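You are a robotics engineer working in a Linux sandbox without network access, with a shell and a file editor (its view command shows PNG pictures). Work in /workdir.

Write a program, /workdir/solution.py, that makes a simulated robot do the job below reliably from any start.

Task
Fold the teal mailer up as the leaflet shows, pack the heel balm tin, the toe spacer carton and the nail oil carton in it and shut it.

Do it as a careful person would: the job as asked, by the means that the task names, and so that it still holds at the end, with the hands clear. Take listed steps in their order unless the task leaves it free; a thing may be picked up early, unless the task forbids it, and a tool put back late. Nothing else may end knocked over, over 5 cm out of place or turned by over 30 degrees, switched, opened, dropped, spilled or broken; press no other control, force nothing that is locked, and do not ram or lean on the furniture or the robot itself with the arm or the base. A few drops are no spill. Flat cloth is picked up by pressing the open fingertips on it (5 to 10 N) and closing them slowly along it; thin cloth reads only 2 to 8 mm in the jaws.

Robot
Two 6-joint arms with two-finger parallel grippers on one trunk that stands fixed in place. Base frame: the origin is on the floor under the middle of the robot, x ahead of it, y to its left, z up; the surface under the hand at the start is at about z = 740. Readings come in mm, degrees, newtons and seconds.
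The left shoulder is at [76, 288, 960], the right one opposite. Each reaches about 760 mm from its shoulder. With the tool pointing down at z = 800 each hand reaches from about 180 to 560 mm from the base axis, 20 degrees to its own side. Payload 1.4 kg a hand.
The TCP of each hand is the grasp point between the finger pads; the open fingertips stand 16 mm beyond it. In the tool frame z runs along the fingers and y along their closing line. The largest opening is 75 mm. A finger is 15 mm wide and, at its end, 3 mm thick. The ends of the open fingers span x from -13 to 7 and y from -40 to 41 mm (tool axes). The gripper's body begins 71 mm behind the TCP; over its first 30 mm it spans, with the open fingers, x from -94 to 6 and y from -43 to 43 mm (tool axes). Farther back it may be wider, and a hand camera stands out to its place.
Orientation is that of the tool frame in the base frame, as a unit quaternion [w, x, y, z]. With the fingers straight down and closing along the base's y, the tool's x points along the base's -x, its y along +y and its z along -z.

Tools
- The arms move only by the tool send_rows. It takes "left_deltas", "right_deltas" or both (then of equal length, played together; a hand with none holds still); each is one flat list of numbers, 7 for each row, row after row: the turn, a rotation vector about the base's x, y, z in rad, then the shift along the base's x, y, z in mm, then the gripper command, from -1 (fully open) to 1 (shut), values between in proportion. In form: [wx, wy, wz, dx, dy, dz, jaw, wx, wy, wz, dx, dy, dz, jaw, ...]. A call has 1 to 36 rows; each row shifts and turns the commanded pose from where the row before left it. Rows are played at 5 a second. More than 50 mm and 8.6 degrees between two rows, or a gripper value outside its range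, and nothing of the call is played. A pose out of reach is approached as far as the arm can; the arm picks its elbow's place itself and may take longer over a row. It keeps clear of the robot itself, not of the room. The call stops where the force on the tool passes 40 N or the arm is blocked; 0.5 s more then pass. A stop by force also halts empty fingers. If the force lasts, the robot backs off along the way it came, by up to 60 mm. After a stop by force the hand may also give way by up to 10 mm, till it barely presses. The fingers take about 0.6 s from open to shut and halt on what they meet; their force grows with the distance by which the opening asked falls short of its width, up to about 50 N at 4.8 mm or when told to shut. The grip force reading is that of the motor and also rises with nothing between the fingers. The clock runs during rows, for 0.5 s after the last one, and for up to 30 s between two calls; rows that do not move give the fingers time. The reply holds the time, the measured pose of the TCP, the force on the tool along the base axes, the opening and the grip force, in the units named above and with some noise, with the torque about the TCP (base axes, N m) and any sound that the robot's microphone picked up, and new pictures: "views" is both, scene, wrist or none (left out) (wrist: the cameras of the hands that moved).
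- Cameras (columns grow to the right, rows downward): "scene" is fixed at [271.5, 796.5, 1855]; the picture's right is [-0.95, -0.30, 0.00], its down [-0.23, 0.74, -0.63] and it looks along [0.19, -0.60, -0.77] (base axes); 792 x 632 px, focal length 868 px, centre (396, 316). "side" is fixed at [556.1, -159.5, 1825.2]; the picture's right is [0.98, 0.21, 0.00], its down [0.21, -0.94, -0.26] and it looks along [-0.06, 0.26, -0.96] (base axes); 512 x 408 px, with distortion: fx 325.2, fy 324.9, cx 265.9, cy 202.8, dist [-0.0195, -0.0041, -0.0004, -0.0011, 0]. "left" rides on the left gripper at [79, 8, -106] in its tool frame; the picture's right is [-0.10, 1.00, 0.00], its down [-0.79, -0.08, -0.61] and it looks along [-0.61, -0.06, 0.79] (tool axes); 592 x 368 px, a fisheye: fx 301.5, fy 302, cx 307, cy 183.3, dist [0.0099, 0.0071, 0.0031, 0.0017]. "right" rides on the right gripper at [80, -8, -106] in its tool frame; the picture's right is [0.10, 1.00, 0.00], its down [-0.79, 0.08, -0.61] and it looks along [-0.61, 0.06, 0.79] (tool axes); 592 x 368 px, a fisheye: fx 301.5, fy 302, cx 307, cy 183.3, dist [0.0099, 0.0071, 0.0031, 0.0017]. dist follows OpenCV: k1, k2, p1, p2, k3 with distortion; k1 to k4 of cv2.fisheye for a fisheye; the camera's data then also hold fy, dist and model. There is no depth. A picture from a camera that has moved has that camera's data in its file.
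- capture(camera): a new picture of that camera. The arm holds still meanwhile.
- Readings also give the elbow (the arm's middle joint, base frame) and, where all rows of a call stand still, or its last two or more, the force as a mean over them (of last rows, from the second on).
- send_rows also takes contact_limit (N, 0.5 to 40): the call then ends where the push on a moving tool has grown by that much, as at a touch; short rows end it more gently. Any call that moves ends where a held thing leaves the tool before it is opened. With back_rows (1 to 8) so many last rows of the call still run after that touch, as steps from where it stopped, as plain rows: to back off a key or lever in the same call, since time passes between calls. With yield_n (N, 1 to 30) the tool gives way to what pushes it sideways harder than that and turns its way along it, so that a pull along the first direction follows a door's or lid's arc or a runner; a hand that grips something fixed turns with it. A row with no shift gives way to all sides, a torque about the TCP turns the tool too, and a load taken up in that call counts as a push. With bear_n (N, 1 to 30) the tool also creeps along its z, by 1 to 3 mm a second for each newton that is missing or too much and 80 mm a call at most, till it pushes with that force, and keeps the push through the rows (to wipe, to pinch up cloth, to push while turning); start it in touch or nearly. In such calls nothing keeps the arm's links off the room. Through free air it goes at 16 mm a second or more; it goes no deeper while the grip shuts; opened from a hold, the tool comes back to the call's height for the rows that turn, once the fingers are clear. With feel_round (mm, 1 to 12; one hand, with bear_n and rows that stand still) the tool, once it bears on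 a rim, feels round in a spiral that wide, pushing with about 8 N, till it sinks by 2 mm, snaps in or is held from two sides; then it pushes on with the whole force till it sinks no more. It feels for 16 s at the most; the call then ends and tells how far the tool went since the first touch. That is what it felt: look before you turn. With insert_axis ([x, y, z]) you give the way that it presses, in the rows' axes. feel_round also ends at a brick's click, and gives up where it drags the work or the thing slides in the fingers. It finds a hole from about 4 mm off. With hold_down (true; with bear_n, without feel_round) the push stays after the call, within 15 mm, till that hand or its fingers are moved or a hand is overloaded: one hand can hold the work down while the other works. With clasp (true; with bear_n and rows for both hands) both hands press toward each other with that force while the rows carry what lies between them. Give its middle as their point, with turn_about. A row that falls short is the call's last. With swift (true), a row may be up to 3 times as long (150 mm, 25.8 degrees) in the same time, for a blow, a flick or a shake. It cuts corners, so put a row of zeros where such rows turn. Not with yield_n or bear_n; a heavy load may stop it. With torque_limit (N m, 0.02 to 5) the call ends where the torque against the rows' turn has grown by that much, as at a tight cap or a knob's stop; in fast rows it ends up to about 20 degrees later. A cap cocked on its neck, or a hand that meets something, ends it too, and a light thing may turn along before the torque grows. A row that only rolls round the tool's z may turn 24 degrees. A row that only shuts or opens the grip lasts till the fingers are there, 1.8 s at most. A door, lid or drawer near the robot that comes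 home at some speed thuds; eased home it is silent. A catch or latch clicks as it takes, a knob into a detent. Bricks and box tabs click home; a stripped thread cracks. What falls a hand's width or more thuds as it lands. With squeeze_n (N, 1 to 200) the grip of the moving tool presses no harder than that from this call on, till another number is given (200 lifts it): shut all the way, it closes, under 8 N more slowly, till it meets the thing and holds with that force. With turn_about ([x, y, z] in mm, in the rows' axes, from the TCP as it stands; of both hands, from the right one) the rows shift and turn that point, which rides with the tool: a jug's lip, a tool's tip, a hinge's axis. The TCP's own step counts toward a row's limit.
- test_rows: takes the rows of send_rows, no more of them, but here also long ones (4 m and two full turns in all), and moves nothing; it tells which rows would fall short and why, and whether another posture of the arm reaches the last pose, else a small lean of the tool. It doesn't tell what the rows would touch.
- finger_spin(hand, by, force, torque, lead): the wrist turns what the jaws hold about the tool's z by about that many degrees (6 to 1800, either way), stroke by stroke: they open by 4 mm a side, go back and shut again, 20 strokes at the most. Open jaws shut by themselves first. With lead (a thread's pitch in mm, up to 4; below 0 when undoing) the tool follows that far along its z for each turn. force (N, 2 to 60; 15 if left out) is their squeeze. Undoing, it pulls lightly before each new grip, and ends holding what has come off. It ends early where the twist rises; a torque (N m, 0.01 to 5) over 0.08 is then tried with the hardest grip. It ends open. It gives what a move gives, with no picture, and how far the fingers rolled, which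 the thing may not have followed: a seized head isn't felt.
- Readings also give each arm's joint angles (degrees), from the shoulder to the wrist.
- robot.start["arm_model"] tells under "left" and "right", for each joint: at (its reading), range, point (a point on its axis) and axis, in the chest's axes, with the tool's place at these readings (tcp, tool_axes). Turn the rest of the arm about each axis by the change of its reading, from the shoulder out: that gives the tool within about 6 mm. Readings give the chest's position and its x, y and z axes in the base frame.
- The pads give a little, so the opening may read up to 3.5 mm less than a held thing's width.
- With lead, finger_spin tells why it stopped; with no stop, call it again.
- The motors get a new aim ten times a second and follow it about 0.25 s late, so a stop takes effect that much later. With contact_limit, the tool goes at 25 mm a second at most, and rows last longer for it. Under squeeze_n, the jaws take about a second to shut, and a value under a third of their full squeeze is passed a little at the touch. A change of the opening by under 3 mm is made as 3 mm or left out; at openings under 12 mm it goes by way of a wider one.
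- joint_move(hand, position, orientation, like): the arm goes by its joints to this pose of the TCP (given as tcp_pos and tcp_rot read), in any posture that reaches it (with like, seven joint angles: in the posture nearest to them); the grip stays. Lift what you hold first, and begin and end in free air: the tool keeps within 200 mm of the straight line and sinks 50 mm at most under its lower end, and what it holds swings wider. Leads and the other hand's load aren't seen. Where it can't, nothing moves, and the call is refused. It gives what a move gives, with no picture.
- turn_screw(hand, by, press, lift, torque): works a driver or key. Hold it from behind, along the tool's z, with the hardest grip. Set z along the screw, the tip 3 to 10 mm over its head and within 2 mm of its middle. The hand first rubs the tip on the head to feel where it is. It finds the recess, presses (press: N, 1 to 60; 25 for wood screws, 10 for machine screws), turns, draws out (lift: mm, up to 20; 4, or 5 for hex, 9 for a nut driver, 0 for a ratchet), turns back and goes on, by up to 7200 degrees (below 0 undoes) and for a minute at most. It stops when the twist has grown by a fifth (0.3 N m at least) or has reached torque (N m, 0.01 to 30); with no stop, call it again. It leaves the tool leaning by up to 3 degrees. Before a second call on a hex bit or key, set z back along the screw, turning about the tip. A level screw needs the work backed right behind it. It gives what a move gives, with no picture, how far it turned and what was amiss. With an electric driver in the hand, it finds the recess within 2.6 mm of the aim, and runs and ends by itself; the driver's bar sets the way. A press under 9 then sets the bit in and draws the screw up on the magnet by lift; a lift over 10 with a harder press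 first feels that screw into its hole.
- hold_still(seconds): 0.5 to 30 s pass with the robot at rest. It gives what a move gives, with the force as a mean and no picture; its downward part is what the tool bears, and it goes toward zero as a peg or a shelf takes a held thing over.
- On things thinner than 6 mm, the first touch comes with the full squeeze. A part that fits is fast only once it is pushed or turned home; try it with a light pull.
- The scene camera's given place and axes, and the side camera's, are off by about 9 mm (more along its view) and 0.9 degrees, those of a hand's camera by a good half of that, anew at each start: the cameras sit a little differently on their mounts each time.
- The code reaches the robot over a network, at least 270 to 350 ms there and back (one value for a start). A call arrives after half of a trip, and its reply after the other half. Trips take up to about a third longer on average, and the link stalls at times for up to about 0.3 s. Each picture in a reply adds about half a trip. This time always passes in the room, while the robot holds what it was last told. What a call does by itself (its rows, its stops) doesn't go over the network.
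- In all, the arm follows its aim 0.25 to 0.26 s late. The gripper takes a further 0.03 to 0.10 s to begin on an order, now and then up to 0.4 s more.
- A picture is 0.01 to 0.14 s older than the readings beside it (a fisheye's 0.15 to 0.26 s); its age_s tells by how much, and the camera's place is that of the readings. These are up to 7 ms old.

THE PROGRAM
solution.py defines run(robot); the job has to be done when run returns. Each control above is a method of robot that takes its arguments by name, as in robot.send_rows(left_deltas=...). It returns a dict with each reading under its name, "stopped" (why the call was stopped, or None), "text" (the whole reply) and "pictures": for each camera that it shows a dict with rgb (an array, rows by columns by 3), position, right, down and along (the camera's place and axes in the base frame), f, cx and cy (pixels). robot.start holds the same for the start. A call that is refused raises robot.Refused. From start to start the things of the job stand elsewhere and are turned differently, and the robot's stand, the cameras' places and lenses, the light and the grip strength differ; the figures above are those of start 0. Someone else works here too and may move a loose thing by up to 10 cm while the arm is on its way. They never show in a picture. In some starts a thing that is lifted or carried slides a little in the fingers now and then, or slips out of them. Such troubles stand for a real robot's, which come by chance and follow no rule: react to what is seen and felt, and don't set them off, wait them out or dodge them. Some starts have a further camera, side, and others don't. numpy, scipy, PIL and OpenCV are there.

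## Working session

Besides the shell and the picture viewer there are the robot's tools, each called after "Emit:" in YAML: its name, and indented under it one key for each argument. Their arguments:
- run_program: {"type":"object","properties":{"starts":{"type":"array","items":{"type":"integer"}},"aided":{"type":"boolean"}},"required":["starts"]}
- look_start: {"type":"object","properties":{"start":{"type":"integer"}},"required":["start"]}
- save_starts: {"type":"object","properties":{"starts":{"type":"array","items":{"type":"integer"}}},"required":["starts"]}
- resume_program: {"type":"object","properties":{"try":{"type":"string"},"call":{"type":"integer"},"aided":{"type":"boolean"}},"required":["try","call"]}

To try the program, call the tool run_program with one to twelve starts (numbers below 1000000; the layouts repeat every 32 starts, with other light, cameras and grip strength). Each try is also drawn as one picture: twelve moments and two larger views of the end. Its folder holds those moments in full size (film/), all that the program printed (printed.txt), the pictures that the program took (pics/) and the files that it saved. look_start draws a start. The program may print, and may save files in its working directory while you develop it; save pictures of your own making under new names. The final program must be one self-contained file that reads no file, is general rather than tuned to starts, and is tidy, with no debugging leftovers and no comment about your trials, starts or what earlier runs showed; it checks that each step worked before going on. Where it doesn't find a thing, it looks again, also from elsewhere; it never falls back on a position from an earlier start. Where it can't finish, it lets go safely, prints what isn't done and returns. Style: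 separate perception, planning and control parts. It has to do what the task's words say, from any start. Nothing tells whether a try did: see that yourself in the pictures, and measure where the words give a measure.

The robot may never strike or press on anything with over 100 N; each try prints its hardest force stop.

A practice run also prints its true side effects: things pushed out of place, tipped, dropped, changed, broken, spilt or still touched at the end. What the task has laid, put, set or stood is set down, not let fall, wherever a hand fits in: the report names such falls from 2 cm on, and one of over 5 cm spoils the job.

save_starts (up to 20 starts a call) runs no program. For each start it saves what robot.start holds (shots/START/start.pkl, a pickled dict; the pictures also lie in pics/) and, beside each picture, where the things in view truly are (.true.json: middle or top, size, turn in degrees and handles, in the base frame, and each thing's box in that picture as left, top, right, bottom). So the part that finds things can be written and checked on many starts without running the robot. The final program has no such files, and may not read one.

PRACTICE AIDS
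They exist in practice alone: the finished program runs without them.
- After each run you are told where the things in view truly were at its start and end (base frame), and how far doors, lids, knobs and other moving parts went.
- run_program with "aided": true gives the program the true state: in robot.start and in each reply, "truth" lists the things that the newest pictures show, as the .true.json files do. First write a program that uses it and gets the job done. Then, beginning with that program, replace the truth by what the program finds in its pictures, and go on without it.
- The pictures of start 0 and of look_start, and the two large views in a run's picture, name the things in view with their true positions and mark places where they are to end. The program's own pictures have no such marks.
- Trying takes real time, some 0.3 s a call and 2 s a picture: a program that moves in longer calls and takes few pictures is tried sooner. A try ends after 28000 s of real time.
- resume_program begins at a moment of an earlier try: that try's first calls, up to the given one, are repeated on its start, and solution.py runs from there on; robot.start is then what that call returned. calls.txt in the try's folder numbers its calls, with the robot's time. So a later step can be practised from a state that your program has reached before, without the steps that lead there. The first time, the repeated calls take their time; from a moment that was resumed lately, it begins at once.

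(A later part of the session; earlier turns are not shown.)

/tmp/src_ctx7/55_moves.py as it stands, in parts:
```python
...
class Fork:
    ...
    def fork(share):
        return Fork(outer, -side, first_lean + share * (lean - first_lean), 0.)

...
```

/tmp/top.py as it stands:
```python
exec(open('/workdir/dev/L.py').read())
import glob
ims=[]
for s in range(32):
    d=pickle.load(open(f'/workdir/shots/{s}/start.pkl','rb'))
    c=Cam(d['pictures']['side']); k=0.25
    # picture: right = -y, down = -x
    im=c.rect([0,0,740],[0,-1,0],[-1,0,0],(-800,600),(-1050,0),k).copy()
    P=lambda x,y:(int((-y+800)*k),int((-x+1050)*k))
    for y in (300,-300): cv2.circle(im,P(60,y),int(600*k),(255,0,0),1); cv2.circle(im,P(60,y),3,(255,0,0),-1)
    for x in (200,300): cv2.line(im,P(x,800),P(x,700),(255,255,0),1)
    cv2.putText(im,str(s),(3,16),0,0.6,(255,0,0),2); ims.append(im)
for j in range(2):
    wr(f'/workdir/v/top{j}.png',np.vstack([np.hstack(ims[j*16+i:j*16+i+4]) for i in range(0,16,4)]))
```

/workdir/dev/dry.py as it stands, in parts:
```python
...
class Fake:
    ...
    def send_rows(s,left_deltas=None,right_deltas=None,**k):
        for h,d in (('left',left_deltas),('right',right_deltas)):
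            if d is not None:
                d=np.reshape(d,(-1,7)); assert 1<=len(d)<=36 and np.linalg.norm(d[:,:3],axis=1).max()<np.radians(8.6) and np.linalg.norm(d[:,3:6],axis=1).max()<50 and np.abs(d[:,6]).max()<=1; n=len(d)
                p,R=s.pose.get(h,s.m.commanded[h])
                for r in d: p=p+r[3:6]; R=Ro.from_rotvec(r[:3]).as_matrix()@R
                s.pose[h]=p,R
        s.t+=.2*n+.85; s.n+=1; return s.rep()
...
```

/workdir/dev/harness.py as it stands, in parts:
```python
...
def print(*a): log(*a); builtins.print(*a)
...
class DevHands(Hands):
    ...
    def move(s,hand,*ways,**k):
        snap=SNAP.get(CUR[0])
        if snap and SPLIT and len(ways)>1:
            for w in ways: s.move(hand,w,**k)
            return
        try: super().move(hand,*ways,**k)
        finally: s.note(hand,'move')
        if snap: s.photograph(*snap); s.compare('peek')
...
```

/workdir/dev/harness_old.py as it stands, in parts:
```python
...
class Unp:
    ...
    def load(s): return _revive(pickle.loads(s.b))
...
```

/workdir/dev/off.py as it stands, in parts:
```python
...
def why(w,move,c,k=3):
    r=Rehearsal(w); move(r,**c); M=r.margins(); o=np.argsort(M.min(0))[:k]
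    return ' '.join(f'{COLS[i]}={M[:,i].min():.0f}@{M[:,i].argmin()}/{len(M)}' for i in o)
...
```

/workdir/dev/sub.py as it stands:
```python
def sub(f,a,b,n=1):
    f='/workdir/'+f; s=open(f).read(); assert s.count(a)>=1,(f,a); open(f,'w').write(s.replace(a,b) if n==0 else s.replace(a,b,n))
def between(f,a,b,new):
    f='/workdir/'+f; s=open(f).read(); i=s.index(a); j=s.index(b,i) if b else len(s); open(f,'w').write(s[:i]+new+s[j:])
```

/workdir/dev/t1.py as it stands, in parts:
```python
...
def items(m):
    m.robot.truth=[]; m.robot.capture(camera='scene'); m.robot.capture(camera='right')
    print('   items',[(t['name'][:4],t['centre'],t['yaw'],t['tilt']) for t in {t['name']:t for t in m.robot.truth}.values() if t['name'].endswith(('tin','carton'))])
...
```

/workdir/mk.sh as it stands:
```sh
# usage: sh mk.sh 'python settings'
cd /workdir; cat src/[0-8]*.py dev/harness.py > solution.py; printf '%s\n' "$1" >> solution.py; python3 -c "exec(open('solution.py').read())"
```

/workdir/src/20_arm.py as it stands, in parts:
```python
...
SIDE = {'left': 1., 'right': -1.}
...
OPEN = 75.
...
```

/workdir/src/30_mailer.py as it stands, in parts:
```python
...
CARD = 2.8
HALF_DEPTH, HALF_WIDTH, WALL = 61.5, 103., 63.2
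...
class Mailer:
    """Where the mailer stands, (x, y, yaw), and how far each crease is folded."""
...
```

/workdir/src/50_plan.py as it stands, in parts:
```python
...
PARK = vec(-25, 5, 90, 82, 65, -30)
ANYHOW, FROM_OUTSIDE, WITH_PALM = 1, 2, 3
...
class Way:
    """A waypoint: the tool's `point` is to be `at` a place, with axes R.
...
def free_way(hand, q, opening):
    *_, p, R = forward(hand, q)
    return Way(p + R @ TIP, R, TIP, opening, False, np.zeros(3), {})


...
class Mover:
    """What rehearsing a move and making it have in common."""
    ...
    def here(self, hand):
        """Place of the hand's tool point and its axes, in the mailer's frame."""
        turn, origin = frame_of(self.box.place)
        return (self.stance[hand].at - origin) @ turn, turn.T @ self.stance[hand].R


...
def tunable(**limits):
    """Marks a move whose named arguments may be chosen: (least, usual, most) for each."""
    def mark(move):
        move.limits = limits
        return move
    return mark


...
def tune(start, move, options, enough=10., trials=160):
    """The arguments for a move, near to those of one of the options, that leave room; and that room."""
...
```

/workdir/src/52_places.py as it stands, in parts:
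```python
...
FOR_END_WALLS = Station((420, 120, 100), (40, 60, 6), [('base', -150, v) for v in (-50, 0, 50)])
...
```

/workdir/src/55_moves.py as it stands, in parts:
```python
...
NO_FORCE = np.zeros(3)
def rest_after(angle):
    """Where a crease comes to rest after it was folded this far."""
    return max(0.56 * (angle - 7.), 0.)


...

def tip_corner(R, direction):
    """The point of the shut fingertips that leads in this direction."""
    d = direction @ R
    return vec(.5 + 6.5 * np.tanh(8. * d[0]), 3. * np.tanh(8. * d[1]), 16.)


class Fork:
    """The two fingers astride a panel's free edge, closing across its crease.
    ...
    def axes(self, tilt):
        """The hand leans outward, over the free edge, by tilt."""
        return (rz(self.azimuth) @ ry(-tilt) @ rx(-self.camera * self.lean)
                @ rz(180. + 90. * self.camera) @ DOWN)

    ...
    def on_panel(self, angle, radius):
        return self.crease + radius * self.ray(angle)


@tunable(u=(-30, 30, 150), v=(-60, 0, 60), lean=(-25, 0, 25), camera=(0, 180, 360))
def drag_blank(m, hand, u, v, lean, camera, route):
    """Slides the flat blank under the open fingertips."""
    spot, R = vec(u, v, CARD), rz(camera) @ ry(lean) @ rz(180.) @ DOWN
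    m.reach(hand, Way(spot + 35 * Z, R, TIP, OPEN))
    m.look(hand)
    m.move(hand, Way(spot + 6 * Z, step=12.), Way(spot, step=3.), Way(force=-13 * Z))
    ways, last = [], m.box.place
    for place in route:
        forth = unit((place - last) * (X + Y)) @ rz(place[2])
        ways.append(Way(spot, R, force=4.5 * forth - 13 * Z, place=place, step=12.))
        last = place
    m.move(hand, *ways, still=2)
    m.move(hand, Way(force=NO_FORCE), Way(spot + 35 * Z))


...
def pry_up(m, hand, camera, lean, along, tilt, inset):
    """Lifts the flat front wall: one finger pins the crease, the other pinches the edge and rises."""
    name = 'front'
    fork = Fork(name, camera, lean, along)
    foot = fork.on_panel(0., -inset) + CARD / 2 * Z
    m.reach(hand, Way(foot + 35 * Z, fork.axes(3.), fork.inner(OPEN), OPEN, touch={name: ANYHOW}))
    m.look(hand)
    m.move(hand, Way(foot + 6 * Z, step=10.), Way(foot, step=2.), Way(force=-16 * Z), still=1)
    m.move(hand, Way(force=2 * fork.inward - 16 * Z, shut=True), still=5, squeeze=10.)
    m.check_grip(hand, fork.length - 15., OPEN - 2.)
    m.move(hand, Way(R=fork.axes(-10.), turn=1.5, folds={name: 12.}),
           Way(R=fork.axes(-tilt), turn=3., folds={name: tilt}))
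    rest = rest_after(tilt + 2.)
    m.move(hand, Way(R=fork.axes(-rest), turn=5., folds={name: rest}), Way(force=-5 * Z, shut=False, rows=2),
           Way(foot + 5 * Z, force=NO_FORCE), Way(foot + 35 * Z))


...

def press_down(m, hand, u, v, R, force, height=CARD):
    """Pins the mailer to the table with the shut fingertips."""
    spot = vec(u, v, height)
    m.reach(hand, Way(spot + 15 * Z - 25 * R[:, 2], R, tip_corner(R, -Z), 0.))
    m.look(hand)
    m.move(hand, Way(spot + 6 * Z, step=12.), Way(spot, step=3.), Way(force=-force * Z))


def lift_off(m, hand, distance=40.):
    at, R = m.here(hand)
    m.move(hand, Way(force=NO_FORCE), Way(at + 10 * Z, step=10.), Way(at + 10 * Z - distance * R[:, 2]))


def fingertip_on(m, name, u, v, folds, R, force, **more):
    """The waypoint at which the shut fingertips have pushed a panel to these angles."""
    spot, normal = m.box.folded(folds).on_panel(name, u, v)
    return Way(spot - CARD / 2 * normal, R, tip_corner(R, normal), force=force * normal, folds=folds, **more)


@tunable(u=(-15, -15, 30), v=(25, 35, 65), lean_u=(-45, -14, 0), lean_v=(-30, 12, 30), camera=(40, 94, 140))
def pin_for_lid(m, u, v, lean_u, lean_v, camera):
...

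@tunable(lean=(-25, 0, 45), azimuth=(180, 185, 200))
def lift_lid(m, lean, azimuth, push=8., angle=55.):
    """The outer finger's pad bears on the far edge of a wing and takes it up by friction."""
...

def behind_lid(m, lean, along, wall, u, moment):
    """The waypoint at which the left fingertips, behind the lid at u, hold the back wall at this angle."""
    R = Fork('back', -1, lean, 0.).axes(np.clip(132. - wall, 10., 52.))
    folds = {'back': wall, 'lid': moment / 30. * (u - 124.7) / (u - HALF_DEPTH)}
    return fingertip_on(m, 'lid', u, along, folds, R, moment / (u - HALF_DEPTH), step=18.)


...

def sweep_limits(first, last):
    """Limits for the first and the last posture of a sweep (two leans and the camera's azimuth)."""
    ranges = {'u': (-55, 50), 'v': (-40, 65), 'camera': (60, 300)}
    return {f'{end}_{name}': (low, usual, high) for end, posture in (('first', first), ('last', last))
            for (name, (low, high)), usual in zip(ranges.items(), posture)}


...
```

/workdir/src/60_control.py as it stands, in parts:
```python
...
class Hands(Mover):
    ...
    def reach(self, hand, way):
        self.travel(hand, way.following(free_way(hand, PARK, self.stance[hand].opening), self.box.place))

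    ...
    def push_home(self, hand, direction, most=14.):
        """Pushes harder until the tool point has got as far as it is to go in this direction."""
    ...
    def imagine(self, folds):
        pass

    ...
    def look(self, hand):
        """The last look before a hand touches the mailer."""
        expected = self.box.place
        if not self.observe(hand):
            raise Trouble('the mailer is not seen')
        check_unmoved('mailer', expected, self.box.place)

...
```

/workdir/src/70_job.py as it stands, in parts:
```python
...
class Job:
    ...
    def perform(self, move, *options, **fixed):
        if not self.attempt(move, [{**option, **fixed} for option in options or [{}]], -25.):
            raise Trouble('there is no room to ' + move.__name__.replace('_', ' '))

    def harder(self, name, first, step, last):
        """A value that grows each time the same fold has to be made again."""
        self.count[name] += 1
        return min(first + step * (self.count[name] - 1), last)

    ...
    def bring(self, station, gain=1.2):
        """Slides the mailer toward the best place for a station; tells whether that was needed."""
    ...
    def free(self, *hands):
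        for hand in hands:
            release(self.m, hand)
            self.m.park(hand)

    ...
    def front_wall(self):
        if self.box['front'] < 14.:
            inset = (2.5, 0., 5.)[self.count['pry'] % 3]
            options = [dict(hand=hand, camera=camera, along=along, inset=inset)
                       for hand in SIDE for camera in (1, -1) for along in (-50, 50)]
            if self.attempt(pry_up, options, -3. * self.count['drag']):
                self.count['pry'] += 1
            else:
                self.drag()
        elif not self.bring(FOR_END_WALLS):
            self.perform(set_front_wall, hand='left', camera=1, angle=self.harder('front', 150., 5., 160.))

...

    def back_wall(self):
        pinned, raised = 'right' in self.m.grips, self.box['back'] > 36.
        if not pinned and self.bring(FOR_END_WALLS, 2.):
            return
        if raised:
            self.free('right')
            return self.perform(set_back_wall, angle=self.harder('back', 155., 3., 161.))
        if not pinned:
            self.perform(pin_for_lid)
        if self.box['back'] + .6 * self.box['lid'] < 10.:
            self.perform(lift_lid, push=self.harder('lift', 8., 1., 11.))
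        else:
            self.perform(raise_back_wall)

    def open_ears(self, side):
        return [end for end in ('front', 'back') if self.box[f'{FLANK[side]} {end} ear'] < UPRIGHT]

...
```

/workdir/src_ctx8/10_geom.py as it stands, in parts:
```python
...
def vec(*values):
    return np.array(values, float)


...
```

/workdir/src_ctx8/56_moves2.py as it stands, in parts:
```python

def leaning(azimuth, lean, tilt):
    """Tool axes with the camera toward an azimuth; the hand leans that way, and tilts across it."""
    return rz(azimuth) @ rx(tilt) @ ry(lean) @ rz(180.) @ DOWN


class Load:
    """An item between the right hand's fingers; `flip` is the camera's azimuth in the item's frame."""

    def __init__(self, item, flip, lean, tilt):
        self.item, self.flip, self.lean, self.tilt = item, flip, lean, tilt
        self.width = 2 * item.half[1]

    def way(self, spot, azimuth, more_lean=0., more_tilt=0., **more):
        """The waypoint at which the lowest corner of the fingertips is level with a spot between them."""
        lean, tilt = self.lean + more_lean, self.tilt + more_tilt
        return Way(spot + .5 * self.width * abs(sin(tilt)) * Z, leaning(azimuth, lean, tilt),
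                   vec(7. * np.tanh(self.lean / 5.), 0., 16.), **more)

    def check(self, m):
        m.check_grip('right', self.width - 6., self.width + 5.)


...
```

```bash
cd /workdir && cat > solution.py <<'E'
import pickle,numpy as np
def run(robot):
    log={e[0]:e for e in pickle.load(open('/workdir/runs/043_start7/log.pkl','rb'))}
    D=np.reshape(log[36][2]['left_deltas'],(-1,7)); a=0
    for b in (1,2,4,6,9,12,15,18,len(D)):
        r=robot.send_rows(left_deltas=D[a:b].ravel().tolist(),views='wrist'); a=b
        print(b,r['left_width'],r['left_grasp_force'],r['left_force'],[t.get('now') for t in r['truth'] if t['name'].endswith('front wall')][:1])
        if r['left_width']<40: break
E
```

```text
(no output)
```

Emit:
resume_program:
  try: "043_start7"
  call: 35
  aided: true

```text
start 7: the program ran to its end; ended at 101 s after 6 calls; force stops 0; side effects: parcel front is still touched; picture: runs/049_start7/film.png
truly, at the start (base frame, mm): teal mailer middle [374.0, 121.0, 741.0], turned -104.0 degrees; heel balm tin middle [421.0, -224.0, 756.0], turned -153.0 degrees; teal mailer inside top [378.0, 120.0, 743.0], turned -104.0 degrees; toe spacer carton middle [464.0, -293.0, 756.0], turned -148.0 degrees; nail oil carton middle [504.0, -356.0, 757.0], turned -143.0 degrees; teal mailer right front ear middle [255.0, 19.0, 741.0], turned to -0.0 degrees (shut 90.0, open 0.0); teal mailer front wall middle [284.0, 143.0, 741.0], turned to 0.0 degrees (shut 90.0, open 0.0); teal mailer right outer wall middle [342.0, -10.0, 741.0], turned to 0.0 degrees (shut 90.0, open 0.0); teal mailer right wall top middle [334.0, -44.0, 741.0], turned to 0.0 degrees (shut 90.0, open 0.0); teal mailer right inner wall middle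 [326.0, -77.0, 741.0], turned to 0.0 degrees (shut 90.0, open 0.0); teal mailer right back ear middle [433.0, -24.0, 741.0], turned to 0.0 degrees (shut 90.0, open 0.0); teal mailer back wall middle [465.0, 99.0, 741.0], turned to -0.0 degrees (shut 90.0, open 0.0); teal mailer left front ear middle [315.0, 267.0, 741.0], turned to -0.0 degrees (shut 90.0, open 0.0); teal mailer left outer wall middle [406.0, 252.0, 741.0], turned to 0.0 degrees (shut 90.0, open 0.0); teal mailer left wall top middle [414.0, 286.0, 741.0], turned to 0.0 degrees (shut 90.0, open 0.0); teal mailer right lid wing middle [527.0, -35.0, 741.0], turned to 0.0 degrees (shut 90.0, open 0.0)
truly, at the end (base frame, mm): teal mailer middle [359.0, 127.0, 741.0], turned -102.0 degrees; heel balm tin middle [421.0, -224.0, 756.0], turned -153.0 degrees; teal mailer inside top [363.0, 126.0, 743.0], turned -102.0 degrees; toe spacer carton middle [464.0, -293.0, 756.0], turned -148.0 degrees; nail oil carton middle [504.0, -356.0, 757.0], turned -143.0 degrees; teal mailer left front ear middle [295.0, 270.0, 742.0], turned to 0.1 degrees (shut 90.0, open 0.0); teal mailer front wall middle [268.0, 146.0, 742.0], turned to 0.1 degrees (shut 90.0, open 0.0); teal mailer left outer wall middle [386.0, 259.0, 742.0], turned to 0.0 degrees (shut 90.0, open 0.0); teal mailer left wall top middle [394.0, 293.0, 742.0], turned to -0.0 degrees (shut 90.0, open 0.0); teal mailer left inner wall middle [401.0, 327.0, 742.0], turned to 0.0 degrees (shut 90.0, open 0.0); teal mailer left back ear middle [475.0, 233.0, 742.0], turned to 0.0 degrees (shut 90.0, open 0.0); teal mailer back wall middle [450.0, 108.0, 742.0], turned to 0.0 degrees (shut 90.0, open 0.0); teal mailer right front ear middle [243.0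, 21.0, 742.0], turned to 0.0 degrees (shut 90.0, open 0.0); teal mailer right outer wall middle [332.0, -5.0, 741.0], turned to -0.0 degrees (shut 90.0, open 0.0); teal mailer right wall top middle [325.0, -39.0, 741.0], turned to 0.0 degrees (shut 90.0, open 0.0); teal mailer right back ear middle [423.0, -16.0, 742.0], turned to 0.0 degrees (shut 90.0, open 0.0)
truly, parts that move: teal mailer right front ear turns from 90 (shut) to 0 (open) degrees: -0 at the start, -0 to -0 on the way, 0 at the end; teal mailer front wall turns from 90 (shut) to 0 (open) degrees: 0 at the start, 0 to 12.8 on the way, 0.1 at the end; teal mailer right outer wall turns from 90 (shut) to 0 (open) degrees: 0 at the start, 0 to 0 on the way, -0 at the end; teal mailer right wall top turns from 90 (shut) to 0 (open) degrees: 0 at the start, 0 to 0 on the way, 0 at the end; teal mailer right inner wall turns from 90 (shut) to 0 (open) degrees: 0 at the start, 0 to 0 on the way, -0 at the end; teal mailer right back ear turns from 90 (shut) to 0 (open) degrees: 0 at the start, 0 to 0 on the way, 0 at the end; teal mailer back wall turns from 90 (shut) to 0 (open) degrees: -0 at the start, -0 to -0 on the way, 0 at the end; teal mailer left front ear turns from 90 (shut) to 0 (open) degrees: -0 at the start, -0 to 0.1 on the way, 0.1 at the end
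1 61.2 8.0 [-4.0, 2.7, 18.2] [1.3]
2 61.2 7.5 [-3.8, 2.2, 18.1] [2.8]
4 61.0 7.7 [-2.1, 3.2, 15.8] [5.6]
6 61.0 6.6 [-4.1, 1.4, 14.4] [8.5]
9 61.0 6.2 [-3.1, 1.4, 14.7] [12.8]
12 37.5 0.1 [-2.4, 0.3, 10.9] [0.1]
```

```bash
cd /workdir && cat > solution.py <<'E'
import pickle,numpy as np
def run(robot):
    log={e[0]:e for e in pickle.load(open('/workdir/runs/043_start7/log.pkl','rb'))}
    D=np.reshape(log[36][2]['left_deltas'],(-1,7)); a=0
    for b,s in ((2,10),(4,14),(6,14),(9,14),(12,14),(15,17),(18,17),(20,22),(len(D),22)):
        r=robot.send_rows(left_deltas=D[a:b].ravel().tolist(),views='wrist',squeeze_n=s); a=b
        print(b,s,r['left_width'],r['left_grasp_force'],r['left_force'],[t.get('now') for t in r['truth'] if t['name'].endswith('front wall')][:1])
        if r['left_width']<40: break
E
```

```text
(no output)
```

Emit:
resume_program:
  try: "043_start7"
  call: 35
  aided: true

```text
start 7: the program ran to its end; ended at 101 s after 6 calls; force stops 0; side effects: parcel front is still touched; picture: runs/050_start7/film.png
truly, at the start (base frame, mm): teal mailer middle [374.0, 121.0, 741.0], turned -104.0 degrees; heel balm tin middle [421.0, -224.0, 756.0], turned -153.0 degrees; teal mailer inside top [378.0, 120.0, 743.0], turned -104.0 degrees; toe spacer carton middle [464.0, -293.0, 756.0], turned -148.0 degrees; nail oil carton middle [504.0, -356.0, 757.0], turned -143.0 degrees; teal mailer right front ear middle [255.0, 19.0, 741.0], turned to -0.0 degrees (shut 90.0, open 0.0); teal mailer front wall middle [284.0, 143.0, 741.0], turned to 0.0 degrees (shut 90.0, open 0.0); teal mailer right outer wall middle [342.0, -10.0, 741.0], turned to 0.0 degrees (shut 90.0, open 0.0); teal mailer right wall top middle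 [334.0, -44.0, 741.0], turned to 0.0 degrees (shut 90.0, open 0.0); teal mailer right inner wall middle [326.0, -77.0, 741.0], turned to 0.0 degrees (shut 90.0, open 0.0); teal mailer right back ear middle [433.0, -24.0, 741.0], turned to 0.0 degrees (shut 90.0, open 0.0); teal mailer back wall middle [465.0, 99.0, 741.0], turned to -0.0 degrees (shut 90.0, open 0.0); teal mailer left front ear middle [315.0, 267.0, 741.0], turned to -0.0 degrees (shut 90.0, open 0.0); teal mailer left outer wall middle [406.0, 252.0, 741.0], turned to 0.0 degrees (shut 90.0, open 0.0); teal mailer left wall top middle [414.0, 286.0, 741.0], turned to 0.0 degrees (shut 90.0, open 0.0); teal mailer right lid wing middle [527.0, -35.0, 741.0], turned to 0.0 degrees (shut 90.0, open 0.0)
truly, at the end (base frame, mm): teal mailer middle [357.0, 129.0, 742.0], turned -102.0 degrees; heel balm tin middle [421.0, -224.0, 756.0], turned -153.0 degrees; teal mailer inside top [361.0, 128.0, 743.0], turned -102.0 degrees; toe spacer carton middle [464.0, -293.0, 756.0], turned -148.0 degrees; nail oil carton middle [504.0, -356.0, 757.0], turned -143.0 degrees; teal mailer left front ear middle [293.0, 272.0, 742.0], turned to 0.0 degrees (shut 90.0, open 0.0); teal mailer front wall middle [267.0, 147.0, 742.0], turned to 0.1 degrees (shut 90.0, open 0.0); teal mailer left outer wall middle [385.0, 261.0, 742.0], turned to 0.0 degrees (shut 90.0, open 0.0); teal mailer left wall top middle [392.0, 295.0, 742.0], turned to -0.0 degrees (shut 90.0, open 0.0); teal mailer left inner wall middle [398.0, 329.0, 742.0], turned to -0.0 degrees (shut 90.0, open 0.0); teal mailer left back ear middle [473.0, 235.0, 742.0], turned to 0.0 degrees (shut 90.0, open 0.0); teal mailer back wall middle [449.0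, 110.0, 742.0], turned to -0.0 degrees (shut 90.0, open 0.0); teal mailer right front ear middle [242.0, 22.0, 742.0], turned to 0.0 degrees (shut 90.0, open 0.0); teal mailer right outer wall middle [330.0, -3.0, 742.0], turned to 0.0 degrees (shut 90.0, open 0.0); teal mailer right wall top middle [323.0, -38.0, 742.0], turned to 0.0 degrees (shut 90.0, open 0.0); teal mailer right back ear middle [422.0, -14.0, 742.0], turned to 0.0 degrees (shut 90.0, open 0.0)
truly, parts that move: teal mailer right front ear turns from 90 (shut) to 0 (open) degrees: -0 at the start, -0 to -0 on the way, 0 at the end; teal mailer front wall turns from 90 (shut) to 0 (open) degrees: 0 at the start, 0 to 13.1 on the way, 0.1 at the end; teal mailer right outer wall turns from 90 (shut) to 0 (open) degrees: 0 at the start, 0 to 0 on the way, 0 at the end; teal mailer right wall top turns from 90 (shut) to 0 (open) degrees: 0 at the start, 0 to 0 on the way, 0 at the end; teal mailer right inner wall turns from 90 (shut) to 0 (open) degrees: 0 at the start, 0 to 0 on the way, 0 at the end; teal mailer right back ear turns from 90 (shut) to 0 (open) degrees: 0 at the start, 0 to 0 on the way, 0 at the end; teal mailer back wall turns from 90 (shut) to 0 (open) degrees: -0 at the start, -0 to -0 on the way, -0 at the end; teal mailer left front ear turns from 90 (shut) to 0 (open) degrees: -0 at the start, -0 to -0 on the way, 0 at the end
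2 10 61.2 7.8 [-3.2, 3.7, 17.0] [2.7]
4 14 60.0 9.5 [-3.9, 1.4, 16.8] [5.9]
6 14 60.0 9.5 [-1.8, 2.4, 14.1] [8.4]
9 14 60.0 8.6 [-4.3, 0.9, 13.8] [13.1]
12 14 41.2 0.1 [-0.3, -0.3, 11.2] [0.1]
15 17 14.0 0.1 [-3.0, -0.5, 6.1] [0.1]
```

```bash
cd /workdir && python3 - <<'E'
exec(open('dev/sub.py').read())
f='src/55_moves.py'
between(f,"    m.move(hand, Way(R=fork.axes(-10.), turn=1.5","    rest = rest_after(tilt + 2.)",'''    m.move(hand, Way(R=fork.axes(-4.), turn=1., force=5 * fork.inward - 25 * Z, folds={name: 7.}))
    m.move(hand, Way(rows=2), Way(R=fork.axes(-tilt), turn=1.8, folds={name: tilt}), squeeze=15.)
''')
sub(f,"""Way(R=fork.axes(-rest), turn=5., folds={name: rest}), Way(force=-5 * Z, shut=False, rows=2),
           Way(foot + 5 * Z, force=NO_FORCE), Way(foot + 35 * Z))""","""Way(R=fork.axes(-rest), turn=5., force=-5 * Z, folds={name: rest}), Way(shut=False, rows=2),
           Way(foot + 5 * Z, force=NO_FORCE), Way(foot + 35 * Z))""")
sub('src/70_job.py',"(2.5, 0., 5.)[","(4., 1.5, 6.)[")
E
sed -n '/= pin_for_lid/,$p' runs/043_start3/trace.txt | grep -v 'travel\|stops so far\|^#' | cut -c1-120 | head -48
```

```text
 = pin_for_lid Rbox=4@5/6 u=-15 v=35 lean_u=-18 lean_v=10 camera=81 
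   [60] look r 0.96 [444 150 100] err [-5 4 0] fr=76(+0) LFE=-5(+4) RFE=-5(+3) 
      ~61 move r at [-15 35 3] short [3 -5 4] w 0.0
 = lift_lid Rbox=5@0/21 lean=-1 azimuth=185 push=8 
   [64] look l 0.94 [444 150 100] err [-5 5 0]  
      ~65 move l at [230 110 1] short [-1 -2 -0] w 46.2
      ~66 move l at [221 110 55] short [-2 -2 -0] w 45.6
      ~67 move l at [235 111 95] short [-2 2 -1] w 45.3
   [71] look lr 0.94 [444 151 100] err [-5 5 0] ba=18(-0) 
 = raise_back_wall Rbox=-6@16/27 lean=16 along=50 
   [74] look l 0.87 [444 151 100] err [-6 5 0]  
      ~75 move l at [270 50 44] short [-1 0 1] w 0.0
      ~76 move l at [35 50 101] short [3 0 -1] w 0.0
      ~77 move l at [117 50 161] short [-2 2 2] w 0.0
      ~78 move l at [238 50 138] short [-2 0 1] w 0.0
   [82] look lr 0.88 [444 151 100] err [-6 4 0] ba=44(+1) 
      ~83 move r at [-41 46 106] short [2 0 4] w 0.0
 = set_back_wall Lbox=7@9/30 lean=9 along=51 stop_lean_u=-48 stop_lean_v=12 stop_camera=76 angle=158 
   [87] look r 0.89 [444 151 100] err [-5 4 0]  
      ~88 move r at [-68 51 23] short [-3 -1 -0] w 0.0
   [91] look l 0.78 [443 152 99] err [-4 3 0]  
      ~92 move l at [204 51 110] short [-1 -0 0] w 0.0
      ~93 move l at [6 51 54] short [4 -3 1] w 0.0
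      ~94 move r at [-128 51 38] short [4 -1 5] w 0.0
      ~96 move l at [0 51 28] short [-1 -14 14] w 0.0
      ~97 move l at [44 51 73] short [1 -0 -1] w 0.0
      ~98 move l at [112 51 105] short [-3 2 1] w 0.0
   [102] look lr 0.81 moved[42 -130 -6] [483 23 92] err [-2 3 1] ba=43(-7) LBE=1(-6) TILT 4
 = carry Lik=12@0/25 lean=10 along=55 tilt=13 right camera=1 [440 140 100]
   [105] look r 0.76 moved[-3 6 -0] [483 23 92] err [-5 9 1]  TILT 4
      ~106 move r at [-69 55 28] short [-2 -0 2] w 2.1
      ~107 move r at [-69 55 28] short [-3 -0 2] w 2.1
      ~108 move r at [-63 55 29] short [-3 -3 2] w 2.1
      ~109 move r at [-63 55 29] short [8 -4 9] w 2.1
      ~110 move r at [-68 55 28] short [6 -3 8] w 2.1
      ~111 move r at [-70 55 85] short [1 -1 4] w 24.3
   [115] look lr 0.90 [445 125 99] err [-6 11 0] ba=40(+0) 
 = set_back_wall Lbox=9@9/32 lean=10 along=51 stop_lean_u=-48 stop_lean_v=12 stop_camera=79 angle=161 
   [118] look r 0.87 [445 125 99] err [-5 10 0]  
      ~119 move r at [-68 51 23] short [-3 -1 -0] w 0.0
   [122] look l 0.93 [443 128 98] err [-4 10 1]  
      ~123 move l at [209 51 105] short [-0 1 -1] w 0.0
      ~124 move l at [6 51 54] short [-16 -5 0] w 0.0
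      ~125 move r at [-128 51 38] short [3 0 6] w 0.0
      ~127 move l at [-1 51 24] short [-2 -15 16] w 0.0
      ~128 move l at [44 51 73] short [3 -1 -2] w 0.0
      ~129 move l at [112 51 105] short [-2 1 0] w 0.0
   [133] look lr 0.81 moved[28 -118 -7] [469 13 91] err [-3 6 1] ba=43(-7) TILT 5
```

```bash
cd /workdir && sh mk.sh "RESUME=('043_start3',82); SNAP={'set_back_wall':('scene',)}; SPLIT=True; MAXTRY=1; THR=2; STOP='fold in'"
```

```text
(no output)
```

Emit:
resume_program:
  try: "043_start3"
  call: 82
  aided: true

```text
start 3: the program ran to its end; ended at 272 s after 54 calls; force stops 0; side effects: none; picture: runs/051_start3/film.png
truly, at the start (base frame, mm): teal mailer middle [405.0, 256.0, 741.0], turned -127.0 degrees; heel balm tin middle [262.0, -85.0, 756.0], turned -100.0 degrees; teal mailer inside top [408.0, 254.0, 743.0], turned -127.0 degrees; toe spacer carton middle [342.0, -93.0, 756.0], turned -95.0 degrees; nail oil carton middle [417.0, -100.0, 757.0], turned -90.0 degrees; order board middle [339.0, -92.0, 744.0], turned -95.0 degrees; teal mailer front wall middle [331.0, 311.0, 741.0], turned to 0.0 degrees (shut 90.0, open 0.0); teal mailer right front ear middle [256.0, 208.0, 741.0], turned to -0.0 degrees (shut 90.0, open 0.0); teal mailer right outer wall middle [325.0, 148.0, 741.0], turned to 0.0 degrees (shut 90.0, open 0.0); teal mailer right inner wall middle [284.0, 92.0, 741.0], turned to 0.0 degrees (shut 90.0, open 0.0); teal mailer right wall top middle [304.0, 120.0, 741.0], turned to 0.0 degrees (shut 90.0, open 0.0); teal mailer right back ear middle [403.0, 99.0, 741.0], turned to 0.0 degrees (shut 90.0, open 0.0); teal mailer right lid wing middle [485.0, 53.0, 741.0], turned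 to 0.0 degrees (shut 90.0, open 0.0); teal mailer left front ear middle [407.0, 413.0, 741.0], turned to -0.0 degrees (shut 90.0, open 0.0); teal mailer back wall middle [480.0, 201.0, 741.0], turned to -0.0 degrees (shut 90.0, open 0.0); teal mailer left outer wall middle [486.0, 364.0, 741.0], turned to 0.0 degrees (shut 90.0, open 0.0)
truly, at the end (base frame, mm): teal mailer middle [452.0, 130.0, 741.0], turned 11.0 degrees; heel balm tin middle [262.0, -85.0, 756.0], turned -100.0 degrees; toe spacer carton middle [342.0, -93.0, 756.0], turned -95.0 degrees; nail oil carton middle [417.0, -100.0, 757.0], turned -90.0 degrees; teal mailer tuck flap middle [439.0, 198.0, 952.0], turned to 1.2 degrees (shut 90.0, open 0.0); teal mailer left lid wing middle [326.0, 173.0, 865.0], turned to 1.3 degrees (shut 90.0, open 0.0); teal mailer lid middle [439.0, 195.0, 864.0], turned to 0.7 degrees (shut 90.0, open 0.0); teal mailer right lid wing middle [553.0, 217.0, 865.0], turned to 0.3 degrees (shut 90.0, open 0.0); teal mailer left back ear middle [314.0, 175.0, 771.0], turned to -15.0 degrees (shut 90.0, open 0.0); teal mailer back wall middle [440.0, 192.0, 773.0], turned to 87.4 degrees (shut 90.0, open 0.0); teal mailer right back ear middle [563.0, 223.0, 771.0], turned to -15.0 degrees (shut 90.0, open 0.0); teal mailer left outer wall middle [319.0, 105.0, 742.0], turned to 0.0 degrees (shut 90.0, open 0.0); order board middle [339.0, -92.0, 744.0], turned -95.0 degrees; teal mailer left wall top middle [285.0, 98.0, 742.0], turned to 0.6 degrees (shut 90.0, open 0.0); teal mailer left inner wall middle [251.0, 92.0, 742.0], turned to 0.0 degrees (shut 90.0, open 0.0); teal mailer left front ear middle [340.0, 36.0, 770.0], turned to -5.4 degrees (shut 90.0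, open 0.0)
truly, parts that move: teal mailer front wall turns from 90 (shut) to 0 (open) degrees: 0 at the start, 0 to 144.6 on the way, 76.1 at the end; teal mailer right front ear turns from 90 (shut) to 0 (open) degrees: -0 at the start, -14 to -0 on the way, -5.4 at the end; teal mailer right outer wall turns from 90 (shut) to 0 (open) degrees: 0 at the start, 0 to 0.3 on the way, 0.3 at the end; teal mailer right inner wall turns from 90 (shut) to 0 (open) degrees: 0 at the start, 0 to 0 on the way, 0 at the end; teal mailer right wall top turns from 90 (shut) to 0 (open) degrees: 0 at the start, 0 to 0 on the way, 0 at the end; teal mailer right back ear turns from 90 (shut) to 0 (open) degrees: 0 at the start, -15 to 0.2 on the way, -15 at the end; teal mailer right lid wing turns from 90 (shut) to 0 (open) degrees: 0 at the start, 0 to 0.3 on the way, 0.3 at the end; teal mailer left front ear turns from 90 (shut) to 0 (open) degrees: -0 at the start, -14 to -0 on the way, -5.4 at the end
stopped
wall 10:02:53 10:05:37 calls 136 time 270.2 real 165
```

```bash
cd /workdir && cut -c1-130 runs/051_start3/trace.txt | sed 's/err \[[^]]*\]//;s/([-+0-9]*)//g' | grep -v travel | tail -n +6 | head -34
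```

```text
      ~91 move r at [-78 51 23] short [1 -1 2] w 0.0
   [92] peek [444 151 100]   
      ~93 move r at [-68 51 23] short [-1 1 -1] w 0.0
   [94] peek [444 151 100]   
      ~95 move r at [-68 51 23] short [-3 1 -1] w 0.0
   [96] peek [443 153 99]   
   [99] look l 0.83 [443 153 99]   
      ~100 move l at [204 51 110] short [-0 -1 -0] w 0.0
   [101] peek [443 153 99]   
      ~102 move l at [170 51 141] short [-0 0 -0] w 0.0
   [103] peek [443 153 99]  ba=52 TILT 1
      ~104 move l at [99 51 124] short [2 1 -3] w 0.0
   [105] peek [444 154 98]  ba=71 li=2 TILT 4
      ~106 move l at [75 51 104] short [3 -1 -3] w 0.0
   [107] peek [446 156 95]  ba=68 TILT 19
      ~108 move l at [53 51 92] short [6 -1 -6] w 0.0
   [109] peek [448 153 94]  fr=84 ba=91 TILT 16
      ~110 move l at [26 51 78] short [6 -3 -1] w 0.0
   [111] peek [449 153 94]  ba=120 TILT 15
      ~112 move l at [6 51 54] short [-7 -7 6] w 0.0
   [113] peek [447 149 96]  fr=91 ba=136 
      ~114 move r at [-128 51 38] short [2 1 2] w 0.0
   [115] peek [448 138 99]  fr=76 ba=132 
      ~117 move l at [2 51 31] short [6 -8 -11] w 0.0
   [118] peek [448 136 100]  ba=142 LBE=-9 
      ~119 move l at [2 51 31] short [8 -8 -8] w 0.0
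   [120] peek [448 136 100]  ba=146 LBE=-20 
      ~121 move l at [2 51 31] short [10 -8 -6] w 0.0
   [122] peek [449 136 100]  ba=149 LBE=-28 
      ~123 move l at [2 51 31] short [11 -8 -5] w 0.0
   [124] peek [449 136 100]  LBE=-34 
      ~125 move l at [10 51 54] short [7 -3 0] w 0.0
   [126] peek [451 132 100]  ba=127 LBE=-15 
      ~127 move l at [44 51 73] short [2 -0 -1] w 0.0
```

```bash
cd /workdir && sed -n '/^class Rehearsal/,/^def free_route/p' src/50_plan.py | grep -v '^$' | head -150; cat src/52_places.py | head -40
```

```text
class Rehearsal(Mover):
    """Goes through a move in thought and tells how much room it leaves."""
    def __init__(self, start):
        super().__init__(start.box.folded({}), dict(start.stance), list(start.blocks))
        self.grips, self.load, self.samples = dict(start.grips), start.load, []
    def note(self, places, angles, moving=None, track=None):
        sample, n = {'places': places, 'angles': angles}, len(places)
        for hand, way in self.stance.items():
            touch = np.zeros((n, len(PANELS)), int)
            for name, how in way.touch.items():
                touch[:, INDEX[name]] = how
            if hand == moving:
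                sample[hand] = track.p, track.R, track.opening, track.point, track.force, touch
            else:
                standing = way.tcp(), way.R, way.opening, way.point, way.force
                sample[hand] = *(np.array([part] * n, float) for part in standing), touch
        self.samples.append(sample)
    def reach(self, hand, way):
        self.stance[hand] = way.following(free_way(hand, PARK, self.stance[hand].opening), self.box.place)
        self.imagine({})
    def move(self, hand, *ways, **_):
        for way in ways:
            track, before = self.advance(hand, way, coarse=True)
            self.note(track.between(before.place, self.box.place),
                      track.between(before.angles, self.box.angles), hand, track)
    def park(self, hand):
        self.stance[hand] = free_way(hand, PARK, self.stance[hand].opening)
    def imagine(self, folds):
        """Also asks for room with the creases at these angles."""
        self.note(self.box.place[None].copy(), self.box.folded(folds).angles[None])
    def look(self, *_, **__):
        pass
    def look_at(self, _):
        pass
    def push_home(self, *_, **__):
        pass
    def until_clicks(self, _, attempts):
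        return attempts[:1]
    def check_grip(self, *_, **__):
        pass
    def margins(self):
        """For each pose: the room of each arm (limits, four kinds of gap), then between the arms."""
        places, angles = (np.concatenate([s[key] for s in self.samples]) for key in ('places', 'angles'))
        frames = panel_frames(angles)
        columns, commanded = [], []
        for hand in SIDE:
            p, R, opening, point, force, touch = map(np.concatenate, zip(*(s[hand] for s in self.samples)))
            q, margin = inverse(hand, p, R)
            balls = arm_balls(hand, q, opening) + (p - forward(hand, q)[4])[:, None]
            room = room_around(balls, places, frames, self.blocks, touch)
            hard = np.linalg.norm(force, axis=1) > 5.
            if hard.any():
                q = q[hard] + wind_up(hand, q[hard], point[hard], force[hard])
                balls[hard] = arm_balls(hand, q, opening[hard])
                margin[hard] = np.minimum(margin[hard], np.minimum(q - JOINT_LOW, JOINT_HIGH - q).min(1))
                room[hard, -1] = gap_to_trunk(balls[hard]).min(1)
            columns += [2. * margin[:, None], room]
            commanded.append(balls)
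        return np.hstack(columns + [gap_between_arms(*commanded)[:, None]])
def tunable(**limits):
    """Marks a move whose named arguments may be chosen: (least, usual, most) for each."""
    def mark(move):
        move.limits = limits
        return move
    return mark
def rate(start, move, choice):
    """A smooth measure of the room that a move leaves, and the least room."""
    rehearsal = Rehearsal(start)
    move(rehearsal, **choice)
    margins = rehearsal.margins()
    least = margins.min()
    return least - 4. * np.log(np.exp((least - margins) / 4.).sum(1).mean()), least
def tune(start, move, options, enough=10., trials=160):
    """The arguments for a move, near to those of one of the options, that leave room; and that room."""
    random = np.random.default_rng(0)
    names = list(move.limits)
    low, usual, high = np.array([move.limits[name] for name in names], float).reshape(-1, 3).T
    rated = []
    for option in options:
        choice = {**dict(zip(names, usual)), **option}
        rated.append((*rate(start, move, choice), choice))
        if rated[-1][1] >= enough:
            return choice, rated[-1][1]
    best = None
    for score, least, choice in sorted(rated, key=lambda r: -r[0])[:3]:
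        values = first = vec(*(choice[name] for name in names))
        spread = 0.08
        for _ in range(trials if names else 0):
            change = random.normal(0., spread, len(names)) * (high - low)
            if random.random() < .2:
                change = (first - values) * random.random()
            varied = np.clip(values + change * (random.random(len(names)) < 0.4), low, high)
            trial = {**choice, **dict(zip(names, varied))}
            new_score, new_least = rate(start, move, trial)
            new_score -= 8. * (((varied - first) / (high - low)) ** 2).sum()
            spread = np.clip(spread * (1.3 if new_score > score else 0.96), 0.02, 0.2)
            if new_score > score:
                score, least, choice, values = new_score, new_least, trial, varied
            if least >= enough:
                return choice, least
        if best is None or least > best[1]:
            best = choice, least
    return best
def free_route(start, hand, q_from, q_to, opening, bulk):
# ======================================================================
# Planning: where on the table the mailer is worked on
# ======================================================================

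class Station:
    """A place at which some folds come easy, how much each of x, y and yaw matters, and
    the spots (panel, u, v) around the mailer that the fingers need there."""

    def __init__(self, ideal, scale, elbow_room=()):
        self.ideal, self.scale, self.elbow_room = vec(*ideal), vec(*scale), elbow_room

    def awkwardness(self, places):
        off = places - self.ideal
        return np.linalg.norm(np.c_[off[:, :2], wrap(off[:, 2])] / self.scale, axis=1)


FOR_END_WALLS = Station((420, 120, 100), (40, 60, 6), [('base', -150, v) for v in (-50, 0, 50)])
FOR_SIDE_WALLS = Station((380, 70, 0), (30, 60, 6), [('right inner', u, -265) for u in (-25, 10)])
FOR_THE_LID = Station((400, 85, 3), (18, 35, 7))


class Floorplan:
    """The part of the table, from its near edge to a far limit, on which the mailer may be slid."""

    ROOM = 15.

    def __init__(self, near, far):
        self.near, self.far = near, far

    def leeway(self, m, places, spots=()):
        """The room that the mailer, folded as it is, would have at each place."""
        R, p = panel_frames(m.box.angles)
        rim = apply(R[EDGE_PANEL[::3]], EDGE_POINT[::3]) + p[EDGE_PANEL[::3]]
        rim = np.vstack([rim] + [m.box.on_panel(*spot)[0] for spot in spots])
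        points = rim @ transposed(rz(places[:, 2])) + (places * (X + Y) + TABLE_Z * Z)[:, None]
        rooms = [block.gap(points) for block in m.blocks if not m.box.holds(block)]
        rooms += [self.far - points[..., 0], points[..., 0] - 130.]
        return np.minimum(np.min(rooms, (0, 2)), places[:, 0] - self.near - 35.)

    def cost(self, m, station, places):
```

```bash
cd /workdir && cp -r src src_ctx9 && python3 - <<'E'
exec(open('dev/sub.py').read())
f='src/55_moves.py'
between(f,"def press_down(","def lift_off(","")
between(f,"@tunable(u=(-15, -15, 30), v=(25, 35, 65)","@tunable(lean=(-25, 0, 45), azimuth",'''@tunable(u=(-17, 0, 17), v=(175, 190, 193), lean=(-50, 20, 50), camera=(0, 120, 360))
def pin_for_lid(m, u, v, lean, camera):
    """The right hand pins the flat left side wall, which the lid passes by."""
    press_down(m, 'right', u, v, lean, camera, 24.)
    m.grips['right'] = lift_off, 90.
    for angle in (60., 90., 115., 135., 156.):
        m.imagine({'back': angle})


''')
between(f,"@tunable(u=(-30, 30, 150)","    ways, last = [], m.box.place",'''def press_down(m, hand, u, v, lean, camera, force):
    """Pins flat card to the table with both open fingertips."""
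    spot, R = vec(u, v, CARD), leaning(camera, lean, 0.)
    m.reach(hand, Way(spot + 35 * Z, R, tip_corner(R, -Z), OPEN))
    m.look(hand)
    m.move(hand, Way(spot + 6 * Z, R, step=12.), Way(spot, step=3.), Way(force=-force * Z))


@tunable(u=(-30, 30, 150), v=(-60, 0, 60), lean=(-25, 0, 25), camera=(0, 180, 360))
def drag_blank(m, hand, route, **where):
    """Slides the flat blank under the open fingertips."""
    press_down(m, hand, force=13., **where)
    spot, R = m.here(hand)
''')
s=open('src/56_moves2.py').read(); i=s.index('def leaning'); j=s.index('class Load'); L=s[i:j]; open('src/56_moves2.py','w').write(s[:i]+s[j:])
sub(f,"def tip_corner(",L+"def tip_corner(")
between(f,"def behind_lid(","def sweep_limits(",'''@tunable(first_lean=(-25, 16, 35), last_lean=(-25, 10, 35), first_along=(10, 50, 85), last_along=(10, 60, 85))
def set_back_wall(m, first_lean, last_lean, first_along, last_along, angle):
    """From behind the lid, folds the back wall so far over that it springs back to upright."""
    def pushing(wall, moment):
        lean, along = (np.interp(wall, (45., 115.), ends) for ends in ((first_lean, last_lean), (first_along, last_along)))
        u = np.interp(wall, (30., 50., 72., 85., 115., 150.), (280., 255., 200., 170., 148., 128.))
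        R = Fork('back', -1, lean, 0.).axes(np.clip(132. - wall, 10., 52.))
        return fingertip_on(m, 'lid', u, along, {'back': wall, 'lid': 0.}, R, moment / (u - HALF_DEPTH), step=16.)

    def aside(wall):
        return Way(pushing(wall, 0.).at + (20 * X if wall > 60. else -22 * Z))

    first = pushing(m.box['back'], 0.)
    m.reach('left', Way(first.at + 55 * X - 18 * Z, first.R, first.point, 0.,
                        touch=dict.fromkeys(('tuck', 'lid', 'back'), ANYHOW)))
    m.look('left')
    start = m.box['back']
    walls = [wall for wall in (35., 50., 62., 72., 85., 100., 115., 128., 140.) if wall > start + 7.]
    m.move('left', aside(start), *(pushing(wall, 170. + wall) for wall in walls), pushing(angle, 700.), still=1)
    m.push_home('left', m.box.on_panel('back', 128., 0.)[1], 22.)
    last = pushing(86., 0.)
    m.move('left', pushing(135., 200.), pushing(110., 80.), last,
           Way(last.at + 45 * X - 5 * Z, folds={'left back ear': -15., 'right back ear': -15.}))


''')
f='src/70_job.py'
between(f,"    def back_wall(self):","    def open_ears(",'''    def back_wall(self):
        if 'right' not in self.m.grips:
            if self.bring(FOR_END_WALLS, 2.):
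                return
            self.perform(pin_for_lid)
        if self.box['back'] + .6 * self.box['lid'] < 10.:
            return self.perform(lift_lid, push=self.harder('lift', 8., 1., 11.))
        self.perform(set_back_wall, angle=self.harder('back', 155., 3., 161.))
        self.free(*SIDE)

''')
E
cat > dev/x_pin.py <<'E'
import os; os.environ['OPENBLAS_NUM_THREADS']='1'
exec(open('/workdir/dev/top.py').read().split("if __name__")[0])
@tunable(**{'p_'+k:v for k,v in pin_for_lid.limits.items()},**lift_lid.limits,**set_back_wall.limits)
def allb(m,**k):
    pin_for_lid(m,**{n:k['p_'+n] for n in pin_for_lid.limits}); lift_lid(m,**{n:k[n] for n in lift_lid.limits}); m.box['back']=18; m.box['lid']=0
    set_back_wall(m,angle=155,**{n:k[n] for n in set_back_wall.limits})
for pl in eval(sys.argv[1]):
    b=Mailer(vec(*pl)); b['front']=76
    m=Mover(b,{h:free_way(h,PARK,40.) for h in SIDE},[])
    for opt in eval(sys.argv[2]):
        c,room=tune(m,allb,[dict(p_camera=opt[0],p_lean=opt[1])],enough=20.,trials=250); print(pl,why(m,allb,c,2),' '.join(f'{v:.0f}' for v in c.values()))
E
(python3 dev/x_pin.py "[(420,120,100)]" "[(90,20),(135,30),(180,30)]" & python3 dev/x_pin.py "[(420,120,100)]" "[(230,10),(270,-20),(330,-30)]"; wait)
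```

```text
(420, 120, 100) Rbox=-28@52/58 arms=-26@50/58 -1 188 50 230 1 186 16 1 50 42
(420, 120, 100) Rtrunk=-46@1/58 Rbox=-13@53/58 0 190 -19 270 0 185 16 10 50 60
(420, 120, 100) Rtrunk=-29@0/58 arms=-21@50/58 0 189 3 202 2 185 18 8 47 59
(420, 120, 100) Rbox=-26@46/58 arms=-21@50/58 -7 188 3 128 2 184 19 -11 56 53
(420, 120, 100) Rbox=-28@45/58 arms=-24@50/58 -1 189 30 241 0 185 16 6 48 62
(420, 120, 100) Rtrunk=-24@1/58 Rbox=-19@46/58 -2 188 36 212 1 185 17 8 51 60
```

```bash
cd /workdir && cat > dev/x_pin.py <<'E'
import os; os.environ['OPENBLAS_NUM_THREADS']='1'
exec(open('/workdir/dev/top.py').read().split("if __name__")[0])
@tunable(x=(330,420,520),y=(-20,120,260),yaw=(0,90,130),**{'p_'+k:v for k,v in pin_for_lid.limits.items()},**lift_lid.limits,**set_back_wall.limits)
def allb(m,x,y,yaw,s,**k):
    m.box.place=vec(x,y,yaw); k['p_v']*=s
    pin_for_lid(m,**{n:k['p_'+n] for n in pin_for_lid.limits}); lift_lid(m,**{n:k[n] for n in lift_lid.limits}); m.box['back']=18; m.box['lid']=0
    set_back_wall(m,angle=155,**{n:k[n] for n in set_back_wall.limits})
allb.limits['first_along']=(-60,20,85); allb.limits['last_along']=(-80,20,85)
b=Mailer(vec(0,0,0)); b['front']=76
m=Mover(b,{h:free_way(h,PARK,40.) for h in SIDE},[])
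for o in eval(sys.argv[1]):
    c,room=tune(m,allb,[dict(zip(('x','y','yaw','s','p_camera','p_lean'),o))],enough=20.,trials=700); print(o,why(m,allb,c,2),' '.join(f'{v:.0f}' for v in c.values()))
E
(python3 dev/x_pin.py "[(480,60,100,1,90,30),(480,60,110,1,200,20),(480,60,110,1,270,-30),(500,100,120,1,135,30)]" & python3 dev/x_pin.py "[(360,130,55,-1,270,20),(360,130,70,-1,180,20),(360,100,40,-1,90,-10),(360,100,80,-1,225,20)]"; wait)
```

```text
(360, 130, 55, -1, 270, 20) Rbox=2@52/58 Lbox=6@39/58 330 72 65 -14 192 14 139 0 187 27 8 29 34 -1
(360, 130, 70, -1, 180, 20) Rbox=2@52/58 Lbox=6@39/58 330 67 65 -12 193 13 141 -2 185 27 8 16 20 -1
(360, 100, 40, -1, 90, -10) Rbox=6@49/58 Lbox=7@39/58 330 33 62 -14 193 8 141 -1 186 26 10 19 23 -1
(360, 100, 80, -1, 225, 20) Rbox=4@52/58 Lbox=6@39/58 330 51 64 -14 193 11 140 -2 187 27 8 20 36 -1
(480, 60, 100, 1, 90, 30) Lbox=8@39/58 Rbox=8@7/58 520 129 126 -1 192 44 98 11 184 15 12 -6 11 1
(480, 60, 110, 1, 200, 20) Rbox=-8@7/58 arms=5@50/58 490 68 113 -0 193 36 188 0 185 16 10 20 19 1
(480, 60, 110, 1, 270, -30) Rbox=0@48/58 Lbox=8@39/58 520 192 120 -6 193 -13 232 2 185 18 7 10 19 1
(500, 100, 120, 1, 135, 30) Lbox=8@39/58 Ltrunk=9@30/58 520 151 128 -2 192 44 95 9 184 12 9 -12 16 1
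```

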